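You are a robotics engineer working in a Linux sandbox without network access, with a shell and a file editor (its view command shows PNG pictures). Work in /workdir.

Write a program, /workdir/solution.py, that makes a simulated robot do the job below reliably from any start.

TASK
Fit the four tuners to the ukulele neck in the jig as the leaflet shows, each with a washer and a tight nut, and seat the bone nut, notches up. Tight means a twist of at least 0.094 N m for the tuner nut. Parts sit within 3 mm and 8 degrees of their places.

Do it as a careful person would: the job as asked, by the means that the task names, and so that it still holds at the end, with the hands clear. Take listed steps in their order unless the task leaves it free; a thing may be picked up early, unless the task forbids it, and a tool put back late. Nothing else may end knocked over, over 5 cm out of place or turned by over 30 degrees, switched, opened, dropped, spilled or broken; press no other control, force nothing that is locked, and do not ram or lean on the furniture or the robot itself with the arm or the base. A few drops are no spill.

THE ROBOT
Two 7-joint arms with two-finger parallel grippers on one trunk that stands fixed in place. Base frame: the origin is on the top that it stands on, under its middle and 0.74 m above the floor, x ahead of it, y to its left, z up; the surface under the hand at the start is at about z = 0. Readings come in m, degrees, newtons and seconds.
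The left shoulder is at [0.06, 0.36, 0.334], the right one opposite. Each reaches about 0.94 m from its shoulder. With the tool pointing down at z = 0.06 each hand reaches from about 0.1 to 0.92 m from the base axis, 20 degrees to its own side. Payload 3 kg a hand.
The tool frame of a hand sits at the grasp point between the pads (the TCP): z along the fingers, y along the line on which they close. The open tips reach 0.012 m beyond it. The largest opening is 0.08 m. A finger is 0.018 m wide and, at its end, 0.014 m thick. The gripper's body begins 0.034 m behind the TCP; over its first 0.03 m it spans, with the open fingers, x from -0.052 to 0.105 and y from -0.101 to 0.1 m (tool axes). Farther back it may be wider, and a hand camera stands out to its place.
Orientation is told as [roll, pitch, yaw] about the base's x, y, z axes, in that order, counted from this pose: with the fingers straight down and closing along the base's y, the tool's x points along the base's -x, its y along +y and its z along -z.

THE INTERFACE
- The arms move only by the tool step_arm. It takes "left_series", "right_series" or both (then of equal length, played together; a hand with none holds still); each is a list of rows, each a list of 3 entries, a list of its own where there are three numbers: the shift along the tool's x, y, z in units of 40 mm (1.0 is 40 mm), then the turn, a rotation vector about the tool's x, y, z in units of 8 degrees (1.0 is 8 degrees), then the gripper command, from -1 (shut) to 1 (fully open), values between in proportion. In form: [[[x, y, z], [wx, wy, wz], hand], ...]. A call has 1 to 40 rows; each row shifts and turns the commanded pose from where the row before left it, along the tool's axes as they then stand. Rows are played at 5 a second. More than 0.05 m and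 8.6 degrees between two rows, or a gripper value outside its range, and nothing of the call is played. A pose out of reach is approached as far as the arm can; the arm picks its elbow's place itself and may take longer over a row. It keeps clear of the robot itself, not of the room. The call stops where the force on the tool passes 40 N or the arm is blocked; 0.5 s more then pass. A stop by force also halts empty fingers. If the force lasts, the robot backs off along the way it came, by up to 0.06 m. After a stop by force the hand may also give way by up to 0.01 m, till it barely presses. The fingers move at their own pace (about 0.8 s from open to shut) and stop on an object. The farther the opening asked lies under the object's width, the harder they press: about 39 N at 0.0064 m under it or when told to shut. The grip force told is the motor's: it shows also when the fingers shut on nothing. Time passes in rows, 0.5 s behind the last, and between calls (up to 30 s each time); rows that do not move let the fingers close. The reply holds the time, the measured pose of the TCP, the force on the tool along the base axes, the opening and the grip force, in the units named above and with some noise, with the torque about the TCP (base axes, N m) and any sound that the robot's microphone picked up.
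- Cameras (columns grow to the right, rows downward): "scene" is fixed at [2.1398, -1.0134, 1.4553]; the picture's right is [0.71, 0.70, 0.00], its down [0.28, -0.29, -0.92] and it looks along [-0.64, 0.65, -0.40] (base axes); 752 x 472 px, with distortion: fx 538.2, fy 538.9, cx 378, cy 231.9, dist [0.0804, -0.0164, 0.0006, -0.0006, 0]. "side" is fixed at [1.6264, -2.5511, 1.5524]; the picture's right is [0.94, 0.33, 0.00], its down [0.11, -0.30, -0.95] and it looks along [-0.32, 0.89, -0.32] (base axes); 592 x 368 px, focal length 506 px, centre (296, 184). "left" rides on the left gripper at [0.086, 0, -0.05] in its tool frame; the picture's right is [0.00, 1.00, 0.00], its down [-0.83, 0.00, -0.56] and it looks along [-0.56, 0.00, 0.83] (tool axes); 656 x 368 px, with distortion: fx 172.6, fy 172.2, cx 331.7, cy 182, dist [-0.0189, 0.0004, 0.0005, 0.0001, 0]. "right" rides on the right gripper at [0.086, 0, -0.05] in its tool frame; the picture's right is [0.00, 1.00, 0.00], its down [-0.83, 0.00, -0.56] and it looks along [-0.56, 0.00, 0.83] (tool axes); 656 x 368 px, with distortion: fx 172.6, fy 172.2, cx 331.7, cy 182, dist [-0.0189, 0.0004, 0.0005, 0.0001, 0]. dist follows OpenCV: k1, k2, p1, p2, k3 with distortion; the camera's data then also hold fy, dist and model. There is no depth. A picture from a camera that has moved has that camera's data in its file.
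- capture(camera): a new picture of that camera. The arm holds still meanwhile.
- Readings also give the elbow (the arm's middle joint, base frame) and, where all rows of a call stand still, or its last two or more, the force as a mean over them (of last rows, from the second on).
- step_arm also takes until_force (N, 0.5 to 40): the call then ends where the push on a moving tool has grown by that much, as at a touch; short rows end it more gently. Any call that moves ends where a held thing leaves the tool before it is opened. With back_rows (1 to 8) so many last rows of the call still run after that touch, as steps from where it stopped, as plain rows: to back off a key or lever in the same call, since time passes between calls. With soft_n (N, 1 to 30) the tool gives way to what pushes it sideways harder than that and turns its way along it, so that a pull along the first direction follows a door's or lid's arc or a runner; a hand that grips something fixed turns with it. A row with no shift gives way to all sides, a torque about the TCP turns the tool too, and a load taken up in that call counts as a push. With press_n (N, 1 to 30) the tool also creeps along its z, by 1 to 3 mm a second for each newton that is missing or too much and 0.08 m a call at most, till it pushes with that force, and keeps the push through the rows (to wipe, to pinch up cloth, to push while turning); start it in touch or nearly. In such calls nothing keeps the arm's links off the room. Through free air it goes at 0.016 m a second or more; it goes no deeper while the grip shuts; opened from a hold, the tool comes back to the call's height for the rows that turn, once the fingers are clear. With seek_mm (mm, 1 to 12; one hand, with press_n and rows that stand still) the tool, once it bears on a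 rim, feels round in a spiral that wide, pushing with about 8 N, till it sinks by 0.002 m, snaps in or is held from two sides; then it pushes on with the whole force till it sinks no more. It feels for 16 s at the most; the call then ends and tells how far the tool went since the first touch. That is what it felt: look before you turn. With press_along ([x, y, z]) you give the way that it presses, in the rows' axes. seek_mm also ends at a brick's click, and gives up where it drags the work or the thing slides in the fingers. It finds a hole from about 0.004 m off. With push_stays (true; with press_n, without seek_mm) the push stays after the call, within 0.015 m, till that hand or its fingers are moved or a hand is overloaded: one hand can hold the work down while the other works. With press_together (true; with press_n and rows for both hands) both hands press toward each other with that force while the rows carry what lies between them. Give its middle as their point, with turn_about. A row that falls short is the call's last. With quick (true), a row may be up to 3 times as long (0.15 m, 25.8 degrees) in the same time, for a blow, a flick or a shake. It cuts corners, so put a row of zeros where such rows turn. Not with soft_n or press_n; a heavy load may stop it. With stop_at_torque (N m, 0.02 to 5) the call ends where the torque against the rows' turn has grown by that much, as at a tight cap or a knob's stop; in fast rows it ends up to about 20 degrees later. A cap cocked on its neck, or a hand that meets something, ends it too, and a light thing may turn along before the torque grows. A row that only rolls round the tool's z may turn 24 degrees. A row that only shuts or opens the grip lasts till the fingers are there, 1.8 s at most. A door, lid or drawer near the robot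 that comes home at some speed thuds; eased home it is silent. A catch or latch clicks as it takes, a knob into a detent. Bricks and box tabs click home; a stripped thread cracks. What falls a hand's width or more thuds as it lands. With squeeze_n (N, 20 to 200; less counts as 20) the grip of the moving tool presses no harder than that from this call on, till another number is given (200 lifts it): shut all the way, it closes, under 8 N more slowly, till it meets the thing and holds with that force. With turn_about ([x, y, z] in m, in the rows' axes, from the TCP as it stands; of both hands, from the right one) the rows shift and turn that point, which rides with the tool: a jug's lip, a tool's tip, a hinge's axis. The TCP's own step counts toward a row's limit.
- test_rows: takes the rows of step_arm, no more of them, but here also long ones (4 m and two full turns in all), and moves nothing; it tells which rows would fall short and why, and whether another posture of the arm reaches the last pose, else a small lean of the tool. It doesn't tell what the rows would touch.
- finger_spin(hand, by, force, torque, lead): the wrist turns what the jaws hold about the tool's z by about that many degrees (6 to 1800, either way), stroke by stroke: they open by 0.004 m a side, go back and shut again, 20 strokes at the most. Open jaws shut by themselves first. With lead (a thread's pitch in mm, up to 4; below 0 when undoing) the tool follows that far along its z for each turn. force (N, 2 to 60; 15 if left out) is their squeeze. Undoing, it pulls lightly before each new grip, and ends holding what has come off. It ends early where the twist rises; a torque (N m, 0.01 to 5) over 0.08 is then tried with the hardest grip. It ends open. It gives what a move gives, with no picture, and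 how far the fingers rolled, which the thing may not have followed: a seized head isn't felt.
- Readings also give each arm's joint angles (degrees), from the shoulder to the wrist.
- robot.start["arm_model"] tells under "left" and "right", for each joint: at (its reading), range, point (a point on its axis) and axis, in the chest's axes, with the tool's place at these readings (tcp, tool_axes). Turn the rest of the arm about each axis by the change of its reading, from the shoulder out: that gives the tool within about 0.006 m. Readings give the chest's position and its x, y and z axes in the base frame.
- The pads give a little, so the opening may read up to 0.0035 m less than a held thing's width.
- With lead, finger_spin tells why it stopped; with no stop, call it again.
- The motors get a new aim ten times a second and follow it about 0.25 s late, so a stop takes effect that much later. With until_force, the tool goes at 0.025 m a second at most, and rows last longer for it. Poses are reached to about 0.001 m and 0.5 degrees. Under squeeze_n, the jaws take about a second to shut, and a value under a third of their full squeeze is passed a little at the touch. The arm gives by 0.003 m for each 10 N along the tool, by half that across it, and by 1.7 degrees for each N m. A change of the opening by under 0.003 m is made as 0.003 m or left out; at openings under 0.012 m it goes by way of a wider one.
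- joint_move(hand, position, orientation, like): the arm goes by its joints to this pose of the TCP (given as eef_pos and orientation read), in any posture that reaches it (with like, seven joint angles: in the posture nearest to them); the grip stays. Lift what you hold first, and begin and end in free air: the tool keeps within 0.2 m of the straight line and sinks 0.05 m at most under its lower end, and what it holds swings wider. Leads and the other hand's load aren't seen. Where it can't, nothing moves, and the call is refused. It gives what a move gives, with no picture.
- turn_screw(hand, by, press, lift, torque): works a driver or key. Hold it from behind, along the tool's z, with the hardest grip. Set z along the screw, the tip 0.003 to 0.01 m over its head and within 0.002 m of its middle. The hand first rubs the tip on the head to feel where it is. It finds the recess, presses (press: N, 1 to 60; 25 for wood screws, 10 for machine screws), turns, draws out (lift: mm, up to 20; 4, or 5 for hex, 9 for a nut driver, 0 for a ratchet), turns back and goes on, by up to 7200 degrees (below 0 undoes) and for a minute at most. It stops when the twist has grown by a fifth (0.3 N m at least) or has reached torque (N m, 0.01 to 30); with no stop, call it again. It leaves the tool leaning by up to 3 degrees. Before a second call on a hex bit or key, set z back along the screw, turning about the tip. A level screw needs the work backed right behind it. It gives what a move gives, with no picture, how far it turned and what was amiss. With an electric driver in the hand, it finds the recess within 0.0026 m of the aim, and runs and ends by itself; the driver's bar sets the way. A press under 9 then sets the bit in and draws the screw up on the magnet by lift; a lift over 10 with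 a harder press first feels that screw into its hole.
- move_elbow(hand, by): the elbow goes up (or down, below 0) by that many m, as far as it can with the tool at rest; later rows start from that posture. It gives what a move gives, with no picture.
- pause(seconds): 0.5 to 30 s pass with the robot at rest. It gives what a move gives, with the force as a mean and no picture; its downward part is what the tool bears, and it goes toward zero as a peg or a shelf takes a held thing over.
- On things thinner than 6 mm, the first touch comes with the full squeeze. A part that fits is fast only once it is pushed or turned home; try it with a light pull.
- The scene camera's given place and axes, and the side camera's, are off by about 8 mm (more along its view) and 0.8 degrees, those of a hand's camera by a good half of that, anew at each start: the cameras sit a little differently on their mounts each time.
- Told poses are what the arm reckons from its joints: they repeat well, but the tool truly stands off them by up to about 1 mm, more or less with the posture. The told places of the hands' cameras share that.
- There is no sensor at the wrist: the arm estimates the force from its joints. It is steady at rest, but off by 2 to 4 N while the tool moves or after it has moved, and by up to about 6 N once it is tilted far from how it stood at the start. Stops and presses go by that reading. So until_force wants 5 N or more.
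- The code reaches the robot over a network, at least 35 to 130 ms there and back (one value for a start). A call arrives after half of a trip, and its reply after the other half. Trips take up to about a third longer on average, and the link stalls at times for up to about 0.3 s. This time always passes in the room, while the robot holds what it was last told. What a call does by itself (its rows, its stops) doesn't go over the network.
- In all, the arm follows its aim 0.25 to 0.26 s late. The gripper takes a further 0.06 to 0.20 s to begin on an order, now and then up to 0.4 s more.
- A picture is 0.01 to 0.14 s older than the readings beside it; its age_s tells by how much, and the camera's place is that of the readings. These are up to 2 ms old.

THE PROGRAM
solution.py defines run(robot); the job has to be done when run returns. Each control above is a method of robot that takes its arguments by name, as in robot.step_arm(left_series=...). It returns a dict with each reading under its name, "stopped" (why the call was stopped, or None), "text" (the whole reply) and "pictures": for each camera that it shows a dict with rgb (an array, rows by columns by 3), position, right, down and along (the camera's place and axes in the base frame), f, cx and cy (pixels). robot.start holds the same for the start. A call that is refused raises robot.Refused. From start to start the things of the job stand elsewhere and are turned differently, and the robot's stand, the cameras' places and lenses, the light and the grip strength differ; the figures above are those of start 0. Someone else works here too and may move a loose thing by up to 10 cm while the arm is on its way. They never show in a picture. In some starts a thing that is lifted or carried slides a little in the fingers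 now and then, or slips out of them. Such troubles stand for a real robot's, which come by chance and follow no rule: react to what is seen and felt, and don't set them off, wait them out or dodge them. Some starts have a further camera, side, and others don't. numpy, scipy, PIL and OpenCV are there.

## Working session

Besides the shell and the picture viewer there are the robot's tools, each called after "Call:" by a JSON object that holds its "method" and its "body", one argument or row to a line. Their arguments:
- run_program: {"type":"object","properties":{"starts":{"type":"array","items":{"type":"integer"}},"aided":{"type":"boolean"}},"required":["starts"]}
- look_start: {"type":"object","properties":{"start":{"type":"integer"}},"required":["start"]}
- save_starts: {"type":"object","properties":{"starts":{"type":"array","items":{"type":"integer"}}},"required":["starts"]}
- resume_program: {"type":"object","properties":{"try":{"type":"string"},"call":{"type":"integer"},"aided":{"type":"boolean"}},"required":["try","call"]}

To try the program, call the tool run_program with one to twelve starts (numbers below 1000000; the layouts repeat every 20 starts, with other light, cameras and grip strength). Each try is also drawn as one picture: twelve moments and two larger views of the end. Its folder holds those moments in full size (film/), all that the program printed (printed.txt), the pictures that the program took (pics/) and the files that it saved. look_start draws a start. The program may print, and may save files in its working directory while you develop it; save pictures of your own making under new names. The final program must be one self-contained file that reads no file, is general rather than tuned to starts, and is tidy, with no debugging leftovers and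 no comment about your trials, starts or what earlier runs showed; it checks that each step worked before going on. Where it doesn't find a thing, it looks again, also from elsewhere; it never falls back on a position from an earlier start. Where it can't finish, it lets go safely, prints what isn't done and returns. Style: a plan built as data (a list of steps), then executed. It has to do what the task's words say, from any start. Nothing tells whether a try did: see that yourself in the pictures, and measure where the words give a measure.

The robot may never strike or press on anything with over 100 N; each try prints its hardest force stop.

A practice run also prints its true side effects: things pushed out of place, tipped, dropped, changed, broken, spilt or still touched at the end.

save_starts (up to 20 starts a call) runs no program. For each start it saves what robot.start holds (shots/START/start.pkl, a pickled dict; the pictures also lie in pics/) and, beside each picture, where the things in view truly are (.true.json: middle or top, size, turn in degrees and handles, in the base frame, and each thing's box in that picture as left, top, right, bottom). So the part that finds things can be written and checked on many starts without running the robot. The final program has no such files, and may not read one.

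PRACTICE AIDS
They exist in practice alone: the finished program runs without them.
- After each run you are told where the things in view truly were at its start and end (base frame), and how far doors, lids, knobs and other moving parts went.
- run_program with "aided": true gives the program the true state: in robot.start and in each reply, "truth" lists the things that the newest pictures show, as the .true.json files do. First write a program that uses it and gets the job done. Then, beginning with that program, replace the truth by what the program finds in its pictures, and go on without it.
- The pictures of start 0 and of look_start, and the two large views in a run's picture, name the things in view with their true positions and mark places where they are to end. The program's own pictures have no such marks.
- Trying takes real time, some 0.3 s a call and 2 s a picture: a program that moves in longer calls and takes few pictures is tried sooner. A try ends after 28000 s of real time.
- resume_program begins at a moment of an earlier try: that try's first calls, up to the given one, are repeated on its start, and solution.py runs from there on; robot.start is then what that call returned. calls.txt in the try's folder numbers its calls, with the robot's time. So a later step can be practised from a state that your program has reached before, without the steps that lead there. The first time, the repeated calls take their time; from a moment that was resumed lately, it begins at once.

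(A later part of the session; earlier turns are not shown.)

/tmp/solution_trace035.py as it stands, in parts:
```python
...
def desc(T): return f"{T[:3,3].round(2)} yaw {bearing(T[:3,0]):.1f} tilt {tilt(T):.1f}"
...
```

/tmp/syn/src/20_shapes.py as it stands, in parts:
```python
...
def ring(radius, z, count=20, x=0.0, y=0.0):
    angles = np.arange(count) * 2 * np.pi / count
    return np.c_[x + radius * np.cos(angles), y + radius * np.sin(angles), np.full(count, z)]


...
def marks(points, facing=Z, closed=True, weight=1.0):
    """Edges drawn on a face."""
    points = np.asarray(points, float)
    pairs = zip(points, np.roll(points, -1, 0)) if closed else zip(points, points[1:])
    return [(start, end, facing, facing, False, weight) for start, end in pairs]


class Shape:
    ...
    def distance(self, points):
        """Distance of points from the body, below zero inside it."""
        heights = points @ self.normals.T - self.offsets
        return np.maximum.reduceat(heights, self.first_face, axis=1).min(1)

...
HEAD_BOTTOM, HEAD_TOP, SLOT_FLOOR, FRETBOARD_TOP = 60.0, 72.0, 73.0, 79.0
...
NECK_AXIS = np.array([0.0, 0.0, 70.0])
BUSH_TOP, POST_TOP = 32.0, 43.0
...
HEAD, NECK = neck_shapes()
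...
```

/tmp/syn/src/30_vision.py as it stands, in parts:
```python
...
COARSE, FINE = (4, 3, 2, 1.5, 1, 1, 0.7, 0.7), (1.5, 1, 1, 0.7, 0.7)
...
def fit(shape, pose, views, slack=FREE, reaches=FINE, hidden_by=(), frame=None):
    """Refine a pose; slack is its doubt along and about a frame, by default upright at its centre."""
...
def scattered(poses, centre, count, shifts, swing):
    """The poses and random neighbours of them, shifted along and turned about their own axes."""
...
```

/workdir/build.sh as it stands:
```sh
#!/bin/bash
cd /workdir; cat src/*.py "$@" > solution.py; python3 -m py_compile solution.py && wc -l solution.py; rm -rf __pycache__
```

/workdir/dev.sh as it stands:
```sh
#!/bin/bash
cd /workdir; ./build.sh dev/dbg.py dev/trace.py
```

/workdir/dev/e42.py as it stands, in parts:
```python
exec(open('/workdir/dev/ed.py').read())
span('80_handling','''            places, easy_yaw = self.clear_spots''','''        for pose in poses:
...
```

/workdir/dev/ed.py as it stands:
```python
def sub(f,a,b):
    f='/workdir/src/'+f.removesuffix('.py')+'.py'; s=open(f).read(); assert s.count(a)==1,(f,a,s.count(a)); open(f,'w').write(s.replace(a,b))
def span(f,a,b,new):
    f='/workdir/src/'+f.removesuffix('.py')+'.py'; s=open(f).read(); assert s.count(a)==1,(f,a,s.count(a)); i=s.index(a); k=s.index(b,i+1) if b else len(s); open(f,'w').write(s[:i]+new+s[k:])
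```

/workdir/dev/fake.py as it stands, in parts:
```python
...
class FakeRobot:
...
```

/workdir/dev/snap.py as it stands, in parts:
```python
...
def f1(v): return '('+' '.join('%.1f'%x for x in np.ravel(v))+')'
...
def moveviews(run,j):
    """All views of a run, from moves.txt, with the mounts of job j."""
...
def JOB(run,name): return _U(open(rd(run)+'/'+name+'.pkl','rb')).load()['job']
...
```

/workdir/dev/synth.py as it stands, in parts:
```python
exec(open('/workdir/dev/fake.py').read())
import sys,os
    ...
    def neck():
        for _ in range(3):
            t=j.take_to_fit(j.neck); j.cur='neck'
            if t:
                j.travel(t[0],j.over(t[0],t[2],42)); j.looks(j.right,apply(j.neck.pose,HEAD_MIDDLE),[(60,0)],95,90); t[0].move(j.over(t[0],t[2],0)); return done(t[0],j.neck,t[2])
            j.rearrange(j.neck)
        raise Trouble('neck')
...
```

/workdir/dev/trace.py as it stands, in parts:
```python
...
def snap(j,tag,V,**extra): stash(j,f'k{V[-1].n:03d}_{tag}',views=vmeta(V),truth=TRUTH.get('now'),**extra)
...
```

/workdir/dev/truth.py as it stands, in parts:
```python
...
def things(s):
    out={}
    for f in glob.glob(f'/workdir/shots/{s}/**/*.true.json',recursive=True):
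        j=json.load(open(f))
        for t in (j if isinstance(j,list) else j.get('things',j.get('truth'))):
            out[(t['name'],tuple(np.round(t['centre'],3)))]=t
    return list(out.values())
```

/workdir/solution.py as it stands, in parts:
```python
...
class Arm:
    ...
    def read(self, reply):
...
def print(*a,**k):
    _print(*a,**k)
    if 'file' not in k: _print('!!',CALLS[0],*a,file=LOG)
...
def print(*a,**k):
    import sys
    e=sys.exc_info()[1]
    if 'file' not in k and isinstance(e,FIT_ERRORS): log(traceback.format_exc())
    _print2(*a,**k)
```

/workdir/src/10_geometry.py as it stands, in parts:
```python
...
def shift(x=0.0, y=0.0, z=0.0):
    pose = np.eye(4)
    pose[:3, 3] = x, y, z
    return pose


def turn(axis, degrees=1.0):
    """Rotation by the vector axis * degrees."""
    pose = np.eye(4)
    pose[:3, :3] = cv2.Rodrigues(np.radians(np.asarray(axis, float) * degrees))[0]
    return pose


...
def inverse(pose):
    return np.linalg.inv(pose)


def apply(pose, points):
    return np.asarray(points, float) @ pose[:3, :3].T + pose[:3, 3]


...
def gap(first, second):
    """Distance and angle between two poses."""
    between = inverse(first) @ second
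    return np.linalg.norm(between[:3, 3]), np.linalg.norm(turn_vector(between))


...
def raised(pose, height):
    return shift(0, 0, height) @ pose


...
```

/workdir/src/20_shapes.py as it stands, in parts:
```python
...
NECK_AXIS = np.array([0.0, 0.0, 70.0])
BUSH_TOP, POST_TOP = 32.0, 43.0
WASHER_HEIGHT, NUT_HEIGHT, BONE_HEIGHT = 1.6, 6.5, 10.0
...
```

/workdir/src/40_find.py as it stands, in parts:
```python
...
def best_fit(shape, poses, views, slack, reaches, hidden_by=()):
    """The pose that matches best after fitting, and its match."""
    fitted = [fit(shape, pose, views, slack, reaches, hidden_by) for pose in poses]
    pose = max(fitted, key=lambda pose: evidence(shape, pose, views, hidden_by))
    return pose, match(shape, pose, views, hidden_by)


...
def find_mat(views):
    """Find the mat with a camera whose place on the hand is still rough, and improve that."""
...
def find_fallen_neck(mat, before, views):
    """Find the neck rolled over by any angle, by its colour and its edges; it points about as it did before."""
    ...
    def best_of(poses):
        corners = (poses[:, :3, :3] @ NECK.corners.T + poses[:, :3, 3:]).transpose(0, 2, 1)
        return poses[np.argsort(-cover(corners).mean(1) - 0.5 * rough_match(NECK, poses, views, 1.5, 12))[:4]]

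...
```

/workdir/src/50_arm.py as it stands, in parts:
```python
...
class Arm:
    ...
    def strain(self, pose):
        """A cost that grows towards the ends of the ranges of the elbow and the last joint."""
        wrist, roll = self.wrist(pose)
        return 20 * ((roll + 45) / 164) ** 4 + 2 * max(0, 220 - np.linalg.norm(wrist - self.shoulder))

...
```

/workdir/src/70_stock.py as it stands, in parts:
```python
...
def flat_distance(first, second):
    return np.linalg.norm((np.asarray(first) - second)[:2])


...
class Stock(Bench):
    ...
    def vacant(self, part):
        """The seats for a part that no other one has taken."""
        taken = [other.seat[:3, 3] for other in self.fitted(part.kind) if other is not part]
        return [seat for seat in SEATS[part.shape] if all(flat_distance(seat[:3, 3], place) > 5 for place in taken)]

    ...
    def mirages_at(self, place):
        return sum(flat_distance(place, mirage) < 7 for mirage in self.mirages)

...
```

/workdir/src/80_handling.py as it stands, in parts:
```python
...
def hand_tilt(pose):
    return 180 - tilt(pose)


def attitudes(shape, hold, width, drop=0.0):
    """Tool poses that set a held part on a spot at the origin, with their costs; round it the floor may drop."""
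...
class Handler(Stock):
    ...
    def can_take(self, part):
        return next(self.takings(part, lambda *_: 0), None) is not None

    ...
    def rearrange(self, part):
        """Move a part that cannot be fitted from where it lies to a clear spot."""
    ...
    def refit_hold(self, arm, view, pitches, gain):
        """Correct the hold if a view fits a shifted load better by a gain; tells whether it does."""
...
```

```bash
cd /workdir
mkdir -p backup/src_046; cp src/* backup/src_046/; sed -n 1,139p src/20_shapes.py; sed -n '1,/^def search/p' src/30_vision.py
```

```text
# ---------------------------------------------------------------- shapes

class Solid:
    """A convex body between two outlines with equally many corners."""

    def __init__(self, bottom, top, smooth=False, rims=(1.0, 1.0), sides=1.0):
        bottom, top = np.asarray(bottom, float), np.asarray(top, float)
        count = len(bottom)
        self.corners = np.vstack([bottom, top])
        walls = np.cross(np.roll(bottom, -1, 0) - bottom, top - bottom)
        caps = [np.cross(rim[1] - rim[0], rim[2] - rim[1]) for rim in (bottom, top)]
        normals = unit(np.vstack([walls, caps]))
        anchors = np.vstack([bottom, bottom[:1], top[:1]])
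        outward = np.sign(((anchors - self.corners.mean(0)) * normals).sum(1))
        self.normals = normals * outward[:, None]
        self.offsets = (anchors * self.normals).sum(1)
        self.edges = []  # start, end, the two faces' normals, outline only, weight
        for i in range(count):
            wall, before = self.normals[i], self.normals[i - 1]
            self.edges.append((bottom[i], top[i], wall, before, smooth, sides))
            for rim, cap, weight in zip((bottom, top), self.normals[count:], rims):
                self.edges.append((rim[i], rim[(i + 1) % count], wall, cap, False, weight))


def ring(radius, z, count=20, x=0.0, y=0.0):
    angles = np.arange(count) * 2 * np.pi / count
    return np.c_[x + radius * np.cos(angles), y + radius * np.sin(angles), np.full(count, z)]


def outline(corners, z):
    return np.c_[corners, np.full(len(corners), z)]


def rectangle(xs, ys):
    return [(xs[0], ys[0]), (xs[1], ys[0]), (xs[1], ys[1]), (xs[0], ys[1])]


def mirrored(half):
    """A closed outline from its half at positive x."""
    return list(half) + [(-x, y) for x, y in half[::-1] if x]


def prism(corners, zs, **options):
    return Solid(outline(corners, zs[0]), outline(corners, zs[1]), **options)


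def box(xs, ys, zs, **options):
    return prism(rectangle(xs, ys), zs, **options)


def cone(radii, zs, frame=np.eye(4), **options):
    ends = [apply(frame, ring(radius, z)) for radius, z in zip(radii, zs)]
    return Solid(*ends, smooth=True, **options)


def marks(points, facing=Z, closed=True, weight=1.0):
    """Edges drawn on a face."""
    points = np.asarray(points, float)
    pairs = zip(points, np.roll(points, -1, 0)) if closed else zip(points, points[1:])
    return [(start, end, facing, facing, False, weight) for start, end in pairs]


class Shape:
    """Solids and marks, sampled along their edges."""

    def __init__(self, solids, drawn=(), spacing=1.5):
        self.solids = solids
        self.corners = np.vstack([solid.corners for solid in solids])
        self.centre = (self.corners.min(0) + self.corners.max(0)) / 2
        self.half = self.corners.max(0) - self.centre
        self.normals = np.vstack([solid.normals for solid in solids])
        self.offsets = np.concatenate([solid.offsets for solid in solids])
        self.first_face = np.cumsum([0] + [len(solid.offsets) for solid in solids[:-1]])
        samples = []
        for start, end, *rest in [edge for solid in solids for edge in solid.edges] + list(drawn):
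            count = max(1, round(np.linalg.norm(end - start) / spacing))
            samples += [(start + (end - start) * (i + 0.5) / count, unit(end - start), *rest)
                        for i in range(count)]
        columns = [np.array(column) for column in zip(*samples)]
        self.skeleton = np.vstack([columns[0], self.corners])
        (self.points, self.tangents, self.face_a, self.face_b, self.outline_only,
         self.weights) = (column[columns[-1] > 0] for column in columns)

    def distance(self, points):
        """Distance of points from the body, below zero inside it."""
        heights = points @ self.normals.T - self.offsets
        return np.maximum.reduceat(heights, self.first_face, axis=1).min(1)

    def hides(self, points, eye, margin):
        """Whether the body, grown by a margin, stands between the eye and each point."""
        heights = points @ self.normals.T - self.offsets - margin
        rates = (eye - points) @ self.normals.T
        crossing = -heights / np.where(np.abs(rates) < 1e-9, 1e-9, rates)
        enter = np.maximum.reduceat(np.where(rates < 0, crossing, 0), self.first_face, axis=1)
        leave = np.minimum.reduceat(np.where(rates < 0, 1, crossing), self.first_face, axis=1)
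        return (np.maximum(enter, 0) < np.minimum(leave, 1)).any(1)

    def in_sight(self, eye):
        """Which edge samples show from an eye in the shape's frame."""
        sight = eye - self.points
        front_a, front_b = (sight * self.face_a).sum(1) > 0, (sight * self.face_b).sum(1) > 0
        seen = np.flatnonzero(np.where(self.outline_only, front_a ^ front_b, front_a | front_b))
        return seen[~self.hides(self.points[seen], eye, -0.4)]


class Thing:
    """A shape at the pose where it is believed to be."""

    def __init__(self, shape, pose, kind=None, score=0.0):
        self.shape, self.kind = shape, kind
        self.score = score  # how well it matched the pictures
        self.seat = None  # its pose in the jig's frame, once it is fitted
        self.snags = 0  # how often handling it has failed
        self.put(pose)

    def put(self, pose):
        corners = apply(pose, self.shape.corners)
        self.pose, self.low, self.high = pose, corners.min(0), corners.max(0)

    @property
    def centre(self):
        return apply(self.pose, self.shape.centre)

    def clearance(self, other, enough=12.0):
        """The gap to another thing, below zero where they overlap."""
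        least = max((self.low - other.high).max(), (other.low - self.high).max())
        if least > enough:
            return least
        least, between_them = enough, inverse(other.pose) @ self.pose
        for body, points in ((other.shape, apply(between_them, self.shape.skeleton)),
                             (self.shape, apply(inverse(between_them), other.shape.skeleton))):
            near = (np.abs(points - body.centre) < body.half + enough).all(1)
            if near.any():
                least = min(least, body.distance(points[near]).min())
        return least


# ---------------------------------------------------------------- the parts
# The jig's frame lies on the bench under its middle, with the neck's head towards -y.
# ---------------------------------------------------------------- pictures and edge fitting

class View:
    """A picture of a hand camera."""

    def __init__(self, picture, arm):
        self.rgb = picture["rgb"]
        self.arm, self.tool = arm, arm.pose
        self.fingers = finger_shape(round(arm.opening))
        self.focal = np.array([picture["f"], picture.get("fy", picture["f"])])
        self.middle = np.array([picture["cx"], picture["cy"]])
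        self.lens = np.array(picture.get("dist", np.zeros(5)), float)

    @property
    def camera(self):
        return self.tool @ self.arm.mount

    @property
    def eye(self):
        return self.camera[:3, 3]

    @cached_property
    def shades(self):
        """Logarithmic colours, in which an edge is as strong in shadow as in light."""
        return np.log(self.rgb.astype(np.float32) + 25)

    @cached_property
    def directions(self):
        """Edge direction as a doubled-angle vector whose length saturates with contrast."""
        smooth = cv2.GaussianBlur(self.shades, (0, 0), 0.6)
        du, dv = (cv2.Sobel(smooth, -1, *order, scale=1 / 8) for order in ((1, 0), (0, 1)))
        field = np.dstack([(du * du - dv * dv).sum(2), 2 * (du * dv).sum(2)])
        return field / ((du * du + dv * dv).sum(2, keepdims=True) + 0.07 ** 2)

    @cached_property
    def open_pixels(self):
        """Where the picture shows something else than the hand itself."""
        mask = np.zeros(self.rgb.shape[:2], np.uint8)
        mask[2:int(self.middle[1] + 0.78 * self.focal[1]), 2:-2] = 1
        for solid in self.fingers.solids:
            corners = self.project(apply(self.tool, solid.corners))
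            cv2.fillConvexPoly(mask, cv2.convexHull(corners.round().astype(np.int32)), 0)
        return cv2.erode(mask, np.ones((3, 3))).astype(np.float32)

    def project(self, points):
        return self.pixels(apply(inverse(self.camera), points))

    def pixels(self, local):
        depth = np.maximum(local[..., 2], 1.0)
        u, v = local[..., 0] / depth, local[..., 1] / depth
        k1, k2, p1, p2, k3 = self.lens.tolist()
        r2 = np.minimum(u * u + v * v, 9)
        radial = 1 + r2 * (k1 + r2 * (k2 + r2 * k3))
        return self.middle + self.focal * np.stack([u * radial + 2 * p1 * u * v + p2 * (r2 + 2 * u * u),
                                                    v * radial + p1 * (r2 + 2 * v * v) + 2 * p2 * u * v], -1)

    def slopes(self, points):
        """Pixels moved per millimetre along each base axis."""
        here = self.project(points)
        return np.stack([(self.project(points + 0.1 * axis) - here) * 10 for axis in np.eye(3)], -1)

    def sample(self, image, pixels):
        pixels = pixels.astype(np.float32)
        return cv2.remap(image, pixels[..., 0], pixels[..., 1], cv2.INTER_LINEAR,
                         borderMode=cv2.BORDER_REPLICATE)

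    def pick(self, image, pixels):
        columns, rows = (np.clip(pixels[..., i] + 0.5, 0, image.shape[1 - i] - 1).astype(int) for i in (0, 1))
        return image[rows, columns]

    def shows(self, points, hidden_by=()):
        """Whether points lie in the picture and are covered by neither the hand nor other things."""
        pixels = self.project(points)
        local, eye = apply(inverse(self.tool), points), apply(inverse(self.tool), self.eye)
        seen = ((pixels > 3) & (pixels < np.array(self.rgb.shape[1::-1]) - 4)).all(1)
        seen &= local[:, 2] - eye[2] > 0.26 * np.abs(eye[0] - local[:, 0])
        seen &= ~self.fingers.hides(local, eye, 0.5)
        for thing in hidden_by:
            frame = inverse(thing.pose)
            seen &= ~thing.shape.hides(apply(frame, points), apply(frame, self.eye), -0.3)
        return seen

    def edges(self, shape, pose, hidden_by=()):
        """The shape's visible edge samples: points, pixels, normals, slopes across, weights."""
        seen = shape.in_sight(apply(inverse(pose), self.eye))
        seen = seen[self.shows(apply(pose, shape.points[seen]), hidden_by)]
        points = apply(pose, shape.points[seen])
        slopes = self.slopes(points)
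        along = np.einsum("nij,nj->ni", slopes, shape.tangents[seen] @ pose[:3, :3].T)
        normals = unit(along[:, ::-1] * (-1, 1))
        weights = shape.weights[seen] * np.minimum(1, np.linalg.norm(along, axis=1))
        return points, self.project(points), normals, np.einsum("ni,nij->nj", normals, slopes), weights

    def nearest_edges(self, pixels, normals, reach):
        """Offset along each normal to the likeliest edge, and how distinct that edge is."""
        if not len(pixels):
            return np.zeros(0), np.zeros(0)
        half = int(5 * max(1, reach)) + 1
        steps = np.arange(-half, half + 1) / 2
        lines = pixels[:, None] + steps[:, None] * normals[:, None]
        along = normals[:, None, ::-1] * (-1, 1)
        profile = sum(self.sample(self.shades, lines + k * along) for k in (-1, 0, 1)) / 3
        contrast, steps = np.linalg.norm(profile[:, 2:] - profile[:, :-2], axis=2), steps[1:-1]
        rows = np.arange(len(pixels))
        best = (contrast * np.exp(-0.5 * (steps / (1.5 * reach)) ** 2)).argmax(1)
        for _ in range(2):
            around = np.clip(best[:, None] + (-1, 0, 1), 0, len(steps) - 1)
            best = around[rows, contrast[rows[:, None], around].argmax(1)]
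        peak = contrast[rows, best]
        crest = np.maximum(contrast - 0.5 * peak[:, None], 0) * (np.abs(steps - steps[best, None]) <= 1.5)
        return crest @ steps / (crest.sum(1) + 1e-9), peak ** 2 / (peak ** 2 + 0.08 ** 2)


def doubled(normals):
    u, v = normals[..., 0], normals[..., 1]
    return np.stack([u * u - v * v, 2 * u * v], -1)


def support(shape, pose, views, hidden_by=(), across=None):
    """How much of the shape's edges (or of those across a level way) the pictures show, and how much they should."""
    total, weight = 0.0, 3.0 if across is None else 1.0
    for view in views:
        _, pixels, normals, slopes, weights = view.edges(shape, pose, hidden_by)
        if across is not None:
            weights = weights * (unit(slopes * (1, 1, 0)) @ across) ** 8
        if len(pixels):
            found = view.sample(view.directions, pixels[None])[0]
            total += (found * doubled(normals)).sum(1) @ weights
            weight += weights.sum()
    return total, weight


def match(shape, pose, views, hidden_by=()):
    """How well the pictures show the shape at this pose, from about 0 to 1."""
    return np.divide(*support(shape, pose, views, hidden_by))


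def weakest_match(shape, pose, views, hidden_by):
    """The match of the edges that run the worst shown way; a mere straight edge scores nothing."""
    return min(np.divide(*support(shape, pose, views, hidden_by, level(way))) for way in range(0, 180, 30))


def evidence(shape, pose, views, hidden_by=()):
    """A score to choose between shapes or poses that show different amounts of edge."""
    return np.dot(support(shape, pose, views, hidden_by), (1, -0.25))


def robust_step(rows, offsets, weights, reach, slack, so_far):
    """Least squares that discounts stray edges and keeps within the slack of the first guess."""
    rows, step = rows * slack, np.zeros(len(slack))
    prior = so_far / np.maximum(slack, 1e-9)
    for _ in range(5):
        trust = 4 * weights / (1 + ((offsets - rows @ step) / (0.7 * reach)) ** 2) ** 2
        step = np.linalg.solve(rows.T @ (trust[:, None] * rows) + np.eye(len(slack)),
                               rows.T @ (trust * offsets) - prior)
    return step * slack


def motion_rows(frame, points, slopes):
    """Pixels moved by shifts along and turns about a frame's axes."""
    local = slopes @ frame[:3, :3]
    return np.c_[local, np.radians(np.cross(apply(inverse(frame), points), local))]


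def small_motion(step):
    return shift(*step[:3]) @ turn(step[3:])


COARSE, FINE = (4, 3, 2, 1.5, 1, 1, 0.7, 0.7), (1.5, 1, 1, 0.7, 0.7)
FREE, FLAT = (2, 2, 2, 5, 5, 5), (2, 2, 0, 0, 0, 5)


def fit(shape, pose, views, slack=FREE, reaches=FINE, hidden_by=(), frame=None):
    """Refine a pose; slack is its doubt along and about a frame, by default upright at its centre."""
    slack, so_far = np.array(slack, float), np.zeros(6)
    frame = inverse(pose) @ (shift(*apply(pose, shape.centre)) if frame is None else frame)
    for reach in reaches:
        terms = []
        for view in views:
            points, pixels, normals, slopes, weights = view.edges(shape, pose, hidden_by)
            offsets, distinct = view.nearest_edges(pixels, normals, reach)
            terms.append((motion_rows(pose @ frame, points, slopes), offsets, weights * distinct))
        step = robust_step(*map(np.concatenate, zip(*terms)), reach, slack, so_far)
        pose, so_far = pose @ frame @ small_motion(step) @ inverse(frame), so_far + step
    return pose


def fit_mount(arm, shape, pose, views, reaches, hidden_by=()):
    """Refine the camera's place on the hand together with a shape's place on the bench."""
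    slack, so_far = np.array([5, 5, 8, 0.6, 0.6, 0.6, 8, 8, 0, 0, 0, 2]), np.zeros(12)
    for reach in reaches:
        terms = []
        for view in views:
            points, pixels, normals, slopes, weights = view.edges(shape, pose, hidden_by)
            offsets, distinct = view.nearest_edges(pixels, normals, reach)
            rows = np.c_[-motion_rows(view.camera, points, slopes), motion_rows(pose, points, slopes)]
            terms.append((rows, offsets, weights * distinct))
        step = robust_step(*map(np.concatenate, zip(*terms)), reach, slack, so_far)
        arm.mount = arm.mount @ small_motion(step[:6])
        pose, so_far = pose @ small_motion(step[6:]), so_far + step
    return pose


def rough_match(shape, poses, views, blur, thin):
    """The match of many poses at once, on blurred edges and with every thin-th sample."""
    chosen = np.random.default_rng(0).permutation(len(shape.points))[::thin]
    points, tangents, weights = shape.points[chosen], shape.tangents[chosen], shape.weights[chosen]
    total, weight = np.zeros(len(poses)), np.full(len(poses), 3.0)
    for view in views:
        field = cv2.GaussianBlur(view.directions * view.open_pixels[..., None], (0, 0), blur)
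        for part in np.array_split(np.arange(len(poses)), len(poses) * len(chosen) // 300000 + 1):
            local = (inverse(view.camera) @ poses[part])[:, :3].astype(np.float32)
            eyes = -np.einsum("nji,nj->ni", local[..., :3], local[..., 3])
            front_a, front_b = (eyes @ face[chosen].T > (points * face[chosen]).sum(1)
                                for face in (shape.face_a, shape.face_b))
            pose, sample = np.nonzero(np.where(shape.outline_only[chosen], front_a ^ front_b, front_a | front_b))
            place = (local @ np.c_[points, np.ones(len(points))].T.astype(np.float32))[pose, :, sample]
            way = (local[..., :3] @ tangents.T.astype(np.float32))[pose, :, sample]
            along = way[:, :2] - place[:, :2] * way[:, 2:] / np.maximum(place[:, 2:], 1)
            length = np.linalg.norm(along, axis=1) + 1e-9
            pixels = view.pixels(place)
            counts = weights[sample] * np.minimum(length, 1) * view.pick(view.open_pixels, pixels)
            agree = -(view.pick(field, pixels) * doubled(along / length[:, None])).sum(1)
            total[part] += np.bincount(pose, agree * counts, len(part))
            weight[part] += np.bincount(pose, counts, len(part))
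    return total / np.maximum(weight, 0.6 * weight.max())


def search(shape, poses, views, blur=1.5, thin=3, count=1, apart=6.0):
```

```bash
cd /workdir; sed -n '/^class Ground/,$p' src/40_find.py; ./build.sh; awk 'length>120' solution.py | wc -l; python3 -m pyflakes solution.py 2>&1 | head; python3 - <<'E'
import re,ast
s=open('/workdir/solution.py').read(); t=ast.parse(s)
names=[n.name for n in ast.walk(t) if isinstance(n,(ast.FunctionDef,ast.ClassDef))]+[x.id for n in t.body if isinstance(n,ast.Assign) for tt in n.targets for x in ast.walk(tt) if isinstance(x,ast.Name)]
print([n for n in set(names) if len(re.findall(r'\b'+n+r'\b',s))<2])
E
```

```text
class Ground:
    """The height of the table and of the level tops of some things."""

    def __init__(self, things):
        self.heights = np.zeros((1600, 1000), np.float32)
        tops = [apply(thing.pose, solid.corners) for thing in things for solid in thing.shape.solids]
        for top in sorted(tops, key=lambda top: top[:, 2].max()):
            corners = np.round(top[:, :2] + (0, 800)).astype(np.int32)
            cv2.fillConvexPoly(self.heights, cv2.convexHull(corners), float(top[:, 2].max()))

    def under(self, points):
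        return self.heights[np.clip(points[..., 1] + 800.5, 0, 1599).astype(int),
                            np.clip(points[..., 0] + 0.5, 0, 999).astype(int)]

    def settle(self, shape, poses):
        """The poses, raised or lowered till the shape touches the ground."""
        points = shape.skeleton[::len(shape.skeleton) // 60 + 1]
        points = np.vstack([points, shape.corners[::len(shape.corners) // 60 + 1]]).astype(np.float32)
        points = points @ poses[:, :3, :3].transpose(0, 2, 1).astype(np.float32) + poses[:, None, :3, 3]
        poses = poses.copy()
        poses[:, 2, 3] += (self.under(points) - points[..., 2]).max(1)
        return poses


def paleness(colours):
    """Grey and white stand out from the green mat, the wood and any mix of the two."""
    value = np.log(colours + 8.0) @ (0.4, -1.4, 1)
    return value + 1.5 - cv2.medianBlur(np.clip(value * 100 + 150, 0, 255).astype(np.uint8), 25) / 100


def steeliness(colours):
    """A nut shows pale unless it mirrors the wood, and its hole is a dark dot."""
    shade = blurred(np.log(colours + 8.0).mean(2), 2)
    xx, yy, xy = (cv2.Sobel(shade, -1, *order) for order in ((2, 0), (0, 2), (1, 1)))
    return paleness(colours) + np.maximum(0, xx + yy - np.hypot(xx - yy, 2 * xy))


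def beyond_wood(value):
    around = cv2.medianBlur(np.clip(value * 100 + 50, 0, 255).astype(np.uint8), 31) / 100 - 0.5
    return np.clip(value - np.maximum(around, np.percentile(around, 70)), 0, 0.7) / 4


def warmth(colours):
    """The orange knobs are warmer than the wood."""
    return beyond_wood(np.log(colours + 8.0) @ (1, 0, -1))


def yellowness(colours):
    """Brass is yellower than the wood, the mat and the neck."""
    red, green, blue = np.log(colours + 8.0).transpose(2, 0, 1)
    return beyond_wood(green - blue - 2 * np.maximum(0, red - green - 0.45))


@dataclass(frozen=True, eq=False)
class Kind:
    """A kind of loose part, and how it shows in pictures."""
    name: str
    count: int
    shapes: tuple
    cue: object  # colours to a map in which the part is a spot
    faintest: float  # spot that is worth a fit
    sure: float  # match from close by that leaves no doubt
    spot_size: float
    spot_heights: tuple
    anchor: tuple  # where the spot is in the first shape; in its mirror image, y is opposite
    period: float  # turning by this about z changes nothing
    step: float  # between the orientations that are tried

    def anchor_of(self, shape):
        return np.multiply(self.anchor, (1, 1 if shape is self.shapes[0] else -1, 1))

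    @cached_property
    def flat_turns(self):
        return [turn(Z, yaw) for yaw in np.arange(0, self.period, self.step / 2)]

    @cached_property
    def any_turns(self):
        most = 180 if self.period == 360 else 90
        return [turn(Z, yaw) @ turn(Y, lean) @ turn(Z, spin)
                for lean in np.arange(self.step, most + 1, self.step)
                for yaw in np.linspace(0, 360, 1 + int(360 * np.sin(np.radians(lean)) / self.step), False)
                for spin in np.arange(0, self.period, self.step)]


TUNER_KIND = Kind("tuner", 4, (TUNERS[1], TUNERS[-1]), warmth, 0.025, 0.35, 4, (7, 17, 28, 39), (30, 5, 6), 360, 12)
WASHER_KIND = Kind("washer", 4, (WASHER,), yellowness, 0.008, 0.4, 5, (2, 8), (0, 0, 1), 1, 15)
NUT_KIND = Kind("nut", 4, (NUT,), steeliness, 0.025, 0.42, 3.5, (5,), (0, 0, 3), 60, 20)
BONE_KIND = Kind("bone nut", 1, (BONE,), paleness, 0.025, 0.45, 7, (6,), (0, 0, 5), 180, 15)
KINDS = (TUNER_KIND, WASHER_KIND, BONE_KIND, NUT_KIND)


def spots(kind, cells, views, ground, hidden_by):
    """Places over a 1.5 mm grid of cells whose colour suggests a kind of part, likeliest first."""
    layers = []
    for height in kind.spot_heights:
        points = np.dstack([cells[..., :2], ground.under(cells) + height])
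        total, weight, some = 0, 0.1, points[::4, ::4]
        for view in views:
            shown = np.kron(view.shows(some.reshape(-1, 3), hidden_by).reshape(some.shape[:2]), np.ones((4, 4)))
            shown = cv2.erode(shown[:points.shape[0], :points.shape[1]], np.ones((5, 5)))
            shown *= (200 / np.linalg.norm(points - view.eye, axis=2)) ** 3
            total, weight = total + shown * kind.cue(view.sample(view.rgb, view.project(points))), weight + shown
        layers.append((blurred(total / weight, kind.spot_size / 1.5), points))
    strength = np.max([layer for layer, _ in layers], 0)
    return [max(layers, key=lambda layer: layer[0][peak])[1][peak]
            for peak in peaks(strength, 9, 40) if strength[peak] > kind.faintest]


def laid_flat(shape, pose, views, ground, hidden_by):
    """The pose refitted with the shape's most nearly upright axis exactly so, on the ground."""
    up = np.abs(pose[2, :3]).argmax()
    centre = apply(pose, shape.centre)
    pose = about(centre, onto(pose[:3, up] * np.sign(pose[2, up]), Z)) @ pose
    pose = raised(pose, ground.under(centre) - apply(pose, shape.corners)[:, 2].min())
    return fit(shape, pose, views, FLAT, FINE, hidden_by)


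def notch_evidence(pose, views, hidden_by):
    """Above zero where the bone nut shows dark notches at this pose, below where they are lacking."""
    notches = grid((-1.5, 0, 1.5), (-13.5, -4.5, 4.5, 13.5), [BONE_HEIGHT]).reshape(-1, 3)
    across = apply(pose, notches[:, None] + np.outer((-2.2, 2.2, -0.6, 0, 0.6), Y))
    total = 0.0
    for view in views:
        facing = unit(view.eye - apply(pose, BONE.centre)) @ pose[:3, 2]
        light = view.sample(view.shades, view.project(across)).mean(2)
        darkness = np.clip(light[:, :2].min(1) - light[:, 2:].min(1), -0.03, 0.12)
        total += max(facing, 0) * (darkness - 0.02) @ view.shows(across[:, 3], hidden_by)
    return total


def tint(kind, point, views, hidden_by):
    """How strongly most views show the kind's colour at a point."""
    cells = point + grid(steps(24, 1.5), steps(24, 1.5))[:, :, 0]
    shown = [blurred(kind.cue(view.sample(view.rgb, view.project(cells))), kind.spot_size / 1.5)[16, 16]
             for view in views if view.shows(point[None], hidden_by)[0]]
    return np.median(shown or [0])


def brassiness(shape, pose, views, hidden_by):
    """How much yellower than the wood the face of a ring gets in any picture."""
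    points, found = apply(pose, ring(5.8, shape.centre[2] + shape.half[2] - 0.5, 16)), []
    for view in views:
        shown, yellow = view.shows(points, hidden_by), view.shades[..., 1] - view.shades[..., 2]
        if shown.sum() > 4:
            found.append(np.percentile(view.sample(yellow, view.project(points[None, shown])), 85)
                         - np.percentile(yellow[view.open_pixels > 0][::7], 85))
    return max(found, default=0.15)


def likeness(kind, shape, pose, spot, views, hidden_by):
    """The match of a part near a spot, if it can lie there, is of the right metal and shows all round."""
    core = apply(pose, shape.centre + (shape.corners - shape.centre) * (0.5 if kind is not TUNER_KIND else 0))
    buried = any(thing.shape.distance(apply(inverse(thing.pose), core)).min() < -1 for thing in hidden_by if not thing.kind)
    if buried or np.linalg.norm(apply(pose, kind.anchor_of(shape)) - spot) > 25:
        return 0.0
    if (shape is WASHER and brassiness(shape, pose, views, hidden_by) < 0.12
            or shape is NUT and brassiness(shape, pose, views, hidden_by) > 0.17):
        return 0.0
    return min(match(shape, pose, views, hidden_by),
               weakest_match(shape, pose, views, hidden_by) + (0.22 if shape in (WASHER, NUT) else 0.4))


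def identify(kind, spot, views, ground, hidden_by, thorough, guesses=()):
    """The part that best explains a spot; only flat or guessed poses are tried unless thorough."""
    views = sorted((view for view in views if view.shows(spot[None])[0]),
                   key=lambda view: np.linalg.norm(view.eye - spot))[:4]
    turns = kind.flat_turns + kind.any_turns * thorough
    shifts = steps(min(kind.spot_size * 1.8, (30000 / len(turns)) ** 0.5), 2)
    if not views:
        return Thing(kind.shapes[0], shift(*spot), kind)
    options = []
    for shape in kind.shapes:
        anchor = kind.anchor_of(shape)
        poses = ground.settle(shape, spread(turns, spot + grid(shifts, shifts), anchor))
        misfit = np.abs(poses[:, 2] @ np.r_[anchor, 1] - spot[2])
        poses = [*search(shape, poses[misfit < misfit.min() + 12], views, 1.7, 3, 40 if thorough else 4, 4), *guesses]
        for blur, scale, count in ((1.4, 1.0, 12), (0.8, 0.4, 3)):
            near = scattered(poses, shape.centre, 200, scale * (1 + 0.12 * shape.half), scale * 6)
            poses = search(shape, near, views, blur, 2, count, 3)
        options.append((shape, best_fit(shape, [*poses, *guesses], views, FREE, COARSE[3:], hidden_by)[0]))
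    shape, pose = max(options, key=lambda option: evidence(*option, views, hidden_by))
    ways_up = pose, pose @ about(shape.centre, turn(Y, 180))
    if kind is BONE_KIND:
        pose = max(ways_up, key=lambda way: notch_evidence(way, views, hidden_by))
    elif kind is not TUNER_KIND:
        pose = min(ways_up, key=tilt)
    flat = laid_flat(shape, pose, views, ground, hidden_by)
    free_match, flat_match = (likeness(kind, shape, option, spot, views, hidden_by) for option in (pose, flat))
    is_flat = flat_match > free_match - 0.05 and gap(flat, pose)[1] < (25 if kind is BONE_KIND else 12)
    return Thing(shape, flat if is_flat else pose, kind, max(free_match, flat_match))


2188 solution.py
13
python3.13: No module named pyflakes
['POST_TOP']
```

```bash
cd /workdir; grep -n POST_TOP dev/*.py | head -3; awk 'length>120 {print FILENAME": "$0}' src/*.py
```

```text
src/20_shapes.py:         drawn += marks(ring(4.25, HEAD_TOP, 16, x, y), weight=2) + marks(ring(4.25, HEAD_BOTTOM, 16, x, y), -Z, weight=2)
src/30_vision.py:     tips = np.einsum("nij,kj->nki", poses[order, :3, :3], shape.centre + np.diag(shape.half)) + poses[order, None, :3, 3]
src/40_find.py:     patches = cv2.findContours(np.uint8(green >= np.percentile(green, 92) / 3), cv2.RETR_EXTERNAL, cv2.CHAIN_APPROX_NONE)[0]
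src/40_find.py:             poses = best_of(scattered(poses, NECK_AXIS, count, scale * np.array([10, 45, 10]), scale * np.array([3, 15, 3])))
src/40_find.py:     buried = any(thing.shape.distance(apply(inverse(thing.pose), core)).min() < -1 for thing in hidden_by if not thing.kind)
src/70_stock.py:         pose, score = best_fit(NECK, [self.neck.pose, *poses], views, (3, 3, 3, 2, 2, 1), (6, 5) + COARSE, self.things[4:])
src/80_handling.py:         options = [(seat, raised(self.jig.pose @ seat @ grasp.pose, max(1, grasp.lowest))) for seat in self.vacant(part)]
src/80_handling.py:         return sorted(options, key=lambda option: arm.strain(option[1]) - flat_distance(option[1][:3, 3], part.centre) / 20)
src/80_handling.py:         return sorted(((cost, tool, drop) for drop in drops for cost, tool in attitudes(part.shape, hold, width, drop)[:3]),
src/80_handling.py:                 poses += [shift(*place) @ turn(Z, easy_yaw + self.swing + yaw) @ shift(*-apply(held, part.shape.centre)[:2]) @ tool
src/80_handling.py:         pose = fit(part.shape, pose, [view], (0.1 + sway / 4, 0.1 + sway / 4, 1.5, sway, sway, spins.max() / 4), frame=pose)
src/80_handling.py:         """Tool poses that lead to the head over the open mat; a part that fell beside the neck would be out of reach."""
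src/90_job.py:             if hemmed_in and part in self.things and self.can_take(part) and part.snags + self.mirages_at(part.centre) < 2:
```

```bash
cd /workdir; python3 - <<'E'
exec(open('/workdir/dev/ed.py').read())
sub('20_shapes','BUSH_TOP, POST_TOP = 32.0, 43.0','BUSH_TOP = 32.0')
sub('20_shapes','''        drawn += marks(ring(4.25, HEAD_TOP, 16, x, y), weight=2) + marks(ring(4.25, HEAD_BOTTOM, 16, x, y), -Z, weight=2)
''','''        drawn += marks(ring(4.25, HEAD_TOP, 16, x, y), weight=2)
        drawn += marks(ring(4.25, HEAD_BOTTOM, 16, x, y), -Z, weight=2)
''')
sub('30_vision','''    tips = np.einsum("nij,kj->nki", poses[order, :3, :3], shape.centre + np.diag(shape.half)) + poses[order, None, :3, 3]
''','''    tips = np.einsum("nij,kj->nki", poses[order, :3, :3], shape.centre + np.diag(shape.half))
    tips += poses[order, None, :3, 3]
''')
sub('40_find','''    patches = cv2.findContours(np.uint8(green >= np.percentile(green, 92) / 3), cv2.RETR_EXTERNAL, cv2.CHAIN_APPROX_NONE)[0]
''','''    mask = np.uint8(green >= np.percentile(green, 92) / 3)
    patches = cv2.findContours(mask, cv2.RETR_EXTERNAL, cv2.CHAIN_APPROX_NONE)[0]
''')
sub('40_find','''            poses = best_of(scattered(poses, NECK_AXIS, count, scale * np.array([10, 45, 10]), scale * np.array([3, 15, 3])))
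''','''            poses = best_of(scattered(poses, NECK_AXIS, count, *scale * np.array([(10, 45, 10), (3, 15, 3)])))
''')
sub('40_find','''    buried = any(thing.shape.distance(apply(inverse(thing.pose), core)).min() < -1 for thing in hidden_by if not thing.kind)
''','''    buried = any(thing.shape.distance(apply(inverse(thing.pose), core)).min() < -1
                 for thing in hidden_by if not thing.kind)
''')
sub('70_stock','''        pose, score = best_fit(NECK, [self.neck.pose, *poses], views, (3, 3, 3, 2, 2, 1), (6, 5) + COARSE, self.things[4:])
''','''        pose, score = best_fit(NECK, [self.neck.pose, *poses], views,
                               (3, 3, 3, 2, 2, 1), (6, 5) + COARSE, self.things[4:])
''')
sub('80_handling','''        options = [(seat, raised(self.jig.pose @ seat @ grasp.pose, max(1, grasp.lowest))) for seat in self.vacant(part)]
        return sorted(options, key=lambda option: arm.strain(option[1]) - flat_distance(option[1][:3, 3], part.centre) / 20)
''','''        height = max(1, grasp.lowest)
        return sorted(((seat, raised(self.jig.pose @ seat @ grasp.pose, height)) for seat in self.vacant(part)),
                      key=lambda option: arm.strain(option[1]) - flat_distance(option[1][:3, 3], part.centre) / 20)
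''')
sub('80_handling','''        return sorted(((cost, tool, drop) for drop in drops for cost, tool in attitudes(part.shape, hold, width, drop)[:3]),
                      key=lambda option: option[0])
''','''        options = [(cost, tool, drop) for drop in drops for cost, tool in attitudes(part.shape, hold, width, drop)[:3]]
        return sorted(options, key=lambda option: option[0])
''')
sub('80_handling','''                poses += [shift(*place) @ turn(Z, easy_yaw + self.swing + yaw) @ shift(*-apply(held, part.shape.centre)[:2]) @ tool
''','''                centred = shift(*-apply(held, part.shape.centre)[:2]) @ tool
                poses += [shift(*place) @ turn(Z, easy_yaw + self.swing + yaw) @ centred
''')
sub('80_handling','''        pose = fit(part.shape, pose, [view], (0.1 + sway / 4, 0.1 + sway / 4, 1.5, sway, sway, spins.max() / 4), frame=pose)
''','''        slack = 0.1 + sway / 4, 0.1 + sway / 4, 1.5, sway, sway, spins.max() / 4
        pose = fit(part.shape, pose, [view], slack, frame=pose)
''')
sub('80_handling','''"""Tool poses that lead to the head over the open mat; a part that fell beside the neck would be out of reach."""''','''"""Tool poses that lead to the head over the open mat, where a part that falls can be picked up again."""''')
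sub('90_job','''            if hemmed_in and part in self.things and self.can_take(part) and part.snags + self.mirages_at(part.centre) < 2:
''','''            failures = part.snags + self.mirages_at(part.centre)
            if hemmed_in and failures < 2 and part in self.things and self.can_take(part):
''')
E
./dev.sh; awk 'length>120 {print FILENAME": "$0}' src/*.py; OMP_NUM_THREADS=1 python3 dev/plan_test.py '[1,2,16,18]' 2>&1 | cut -c1-200; cat > /tmp/t10.py <<'E'
exec(open('/workdir/dev/snap.py').read())
run='045_start156'; j=JOB(run,'k076_jig'); V=moveviews(run,j); views=[V[n] for n in (110,111,112,113)]
p,s=find_fallen_neck(j.mat.pose,j.neck.pose,views); print(desc(p),s); print(desc(find_mat([V[n] for n in (1,2,3)])))
E
OMP_NUM_THREADS=1 python3 /tmp/t10.py
```

```text
2370 solution.py
1: T-- Tr10-- T-- Tr1-- Kl10 Wl15--- W--- Wl10--- W^-- N--- N--- N--- N--- B--- 3
2: Tr13-- Tr10-- T-- T[r50 t89>5]-- Kl1 Wl15--- W--- Wl5^-- W--- N--- Nl3--- N--- N[l10 t0>0]--- B--- 8
16: T-- T-- T-- T[r20 t90>15]-- K[r10 t5>0] Wl15--- Wl5--- Wl5--- W--- N--- N^-- N--- N[l0 t0>0]--- B[l1 t16>0]--- 8
18: T-- T-- T-- Tr10-- K{l0}(10s) Wl15--- W--- W^-- W--- N--- N--- N--- N--- B--- 13
[681.12 -48.49  41.6 ] yaw -148.1 tilt 73.5 0.07819242317358865
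[429.09   9.79   0.  ] yaw -0.8 tilt 0.0
```

```bash
cd /workdir; grep -ln "find_fallen_neck" dev/*.py /tmp/*.py; grep -H "fixtures.*neck.* t[4-9][0-9]\|fixtures.*neck.* t1[0-9][0-9]" runs/0[34]*/log.txt | cut -c1-190 | head -5
```

```text
/tmp/e4.py
/tmp/e5.py
/tmp/t10.py
runs/038_start9/log.txt: fixtures jig [424.8  -40.23   0.  ] yaw 0.1 tilt 0.0 0.45 neck (134.6 3.0 15.3) y4 t60 s0.00 true+2.0 0.60 leaf (219.9 -39.5) 0.30
runs/038_start9/log.txt: fixtures jig [425.23 -39.56   0.  ] yaw 0.0 tilt 0.0 0.44 neck (122.8 5.9 -9.0) y-169 t61 s0.00 true+25.8 0.44 leaf (220.3 -40.3) 0.36
runs/038_start9/log.txt: fixtures jig [424.02 -39.8    0.  ] yaw 0.1 tilt 0.0 0.41 neck (103.5 134.0 7.4) y54 t75 s0.00 true+197.7 0.51 leaf (219.7 -39.0) 0.32
runs/038_start9/log.txt: fixtures jig [424.07 -40.13   0.  ] yaw 0.1 tilt 0.0 0.44 neck (-1.8 -122.6 54.3) y-30 t99 s0.00 true+68.1 0.52 leaf (220.7 -38.8) 0.32
runs/039_start9/log.txt: fixtures jig [425.25 -39.83   0.  ] yaw 0.0 tilt 0.0 0.48 neck (140.3 -11.9 10.9) y7 t62 s0.00 true+16.4 0.32 leaf (221.7 -38.5) 0.30
```

```bash
cd /workdir; ls runs | grep "^03[789]_start9"; grep -n "fixtures" -B2 -A3 runs/039_start9/log.txt | cut -c1-160 | head -24; grep -n capture runs/039_start9/moves.txt | head -8; ls runs/039_start9/*.pkl | head -8
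```

```text
037_start9
038_start9
039_start9
1-== 99 refind call 1 real 1
2: fixtures jig [425.25 -39.83   0.  ] yaw 0.0 tilt 0.0 0.48 neck (140.3 -11.9 10.9) y7 t62 s0.00 true+16.4 0.32 leaf (221.7 -38.5) 0.30
3-== 10 lower the neck over the posts call 15 real 33
4-  jig 7 3 True (-0.4 -0.3) m0.66
5-  tuners 7 0.55 0.54 0.52 0.52
--
8-  take right neck True tilt 15 yaw -266 open+14 cost 25 w20.3 miss (-0.4 0.0 -0.1)
9-  set aside neck (179.3 3.0 22.2) y15 t44 s0.00 true+57.4
10: fixtures jig [425.35 -40.13   0.  ] yaw 0.0 tilt 0.0 0.52 neck (145.8 -6.0 -11.7) y4 t0 s0.00 true+0.8 0.74 leaf (224.1 -39.7) 0.35
11-  jig 20 3 True (-0.3 -0.1) m0.67
12-  tuners 20 0.51 0.52 0.52 0.52
13-  neck at 25 (155.7 -6.0 -11.9) (-0.0 0.0 3.6) corr (0.1 -0.4 -0.1) m0.74
4:6 capture 1 right
6:9 capture 2 right
8:12 capture 3 right
10:15 capture 4 right
12:18 capture 5 right
14:21 capture 6 right
16:24 capture 7 right
19:29 capture 8 left
runs/039_start9/k007_jig.pkl
runs/039_start9/k012_mneck.pkl
runs/039_start9/k013_still3.pkl
runs/039_start9/k020_jig.pkl
runs/039_start9/k025_mneck.pkl
runs/039_start9/k026_still3.pkl
runs/039_start9/k027_neck.pkl
runs/039_start9/k028_neck.pkl
```

```bash
cd /workdir; cat > /tmp/t11.py <<'E'
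exec(open('/workdir/dev/snap.py').read())
src=open('/workdir/dev/fake.py').read().split('\n',1)[1]; exec(src)
run='039_start9'; j=JOB(run,'k012_mneck'); true=j.neck.pose; V=moveviews(run,j); views=[V[n] for n in (1,2,3,4)]
print(desc(true))
before=j.mat.pose@shift(165,0,40)
for f in (find_upright_neck,find_fallen_neck):
    p,s=f(j.mat.pose,before,views); print(f.__name__,desc(p),'%.2f'%s,f1(gap(p,true)))
j.robot=j.left.robot=j.right.robot=FakeRobot()
def take(arm,part,grasp,opening): print(arm.name,f1(inverse(grasp.hold)[:3,3]),grasp.cost,round(hand_tilt(part.pose@grasp.pose)),round(hand_tilt(grasp.pose))); n[0]+=1; assert n[0]<5; return False
n=[0]; j.take=take
try: j.rearrange(j.neck)
except Exception as e: print(repr(e))
E
OMP_NUM_THREADS=1 python3 /tmp/t11.py
```

```text
[559.04 -36.54  13.56] yaw 4.9 tilt 59.9
find_upright_neck [514.28 -34.15 -17.84] yaw 8.9 tilt 19.8 0.24 (54.7 42.4)
find_fallen_neck [565.52 -51.65  10.88] yaw 6.9 tilt 62.4 0.40 (16.7 3.1)
right (3.9 19.3 70.0) 25.0 15 70
right (3.9 19.3 70.0) 15.0 23 80
right (3.9 19.3 70.0) 25.0 15 70
right (3.9 19.3 70.0) 5.0 32 90
right (3.9 19.3 70.0) 15.0 23 80
AssertionError()
```

```bash
cd /workdir; ./dev.sh; cp src/* backup/src_046/
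```

```text
2370 solution.py
```

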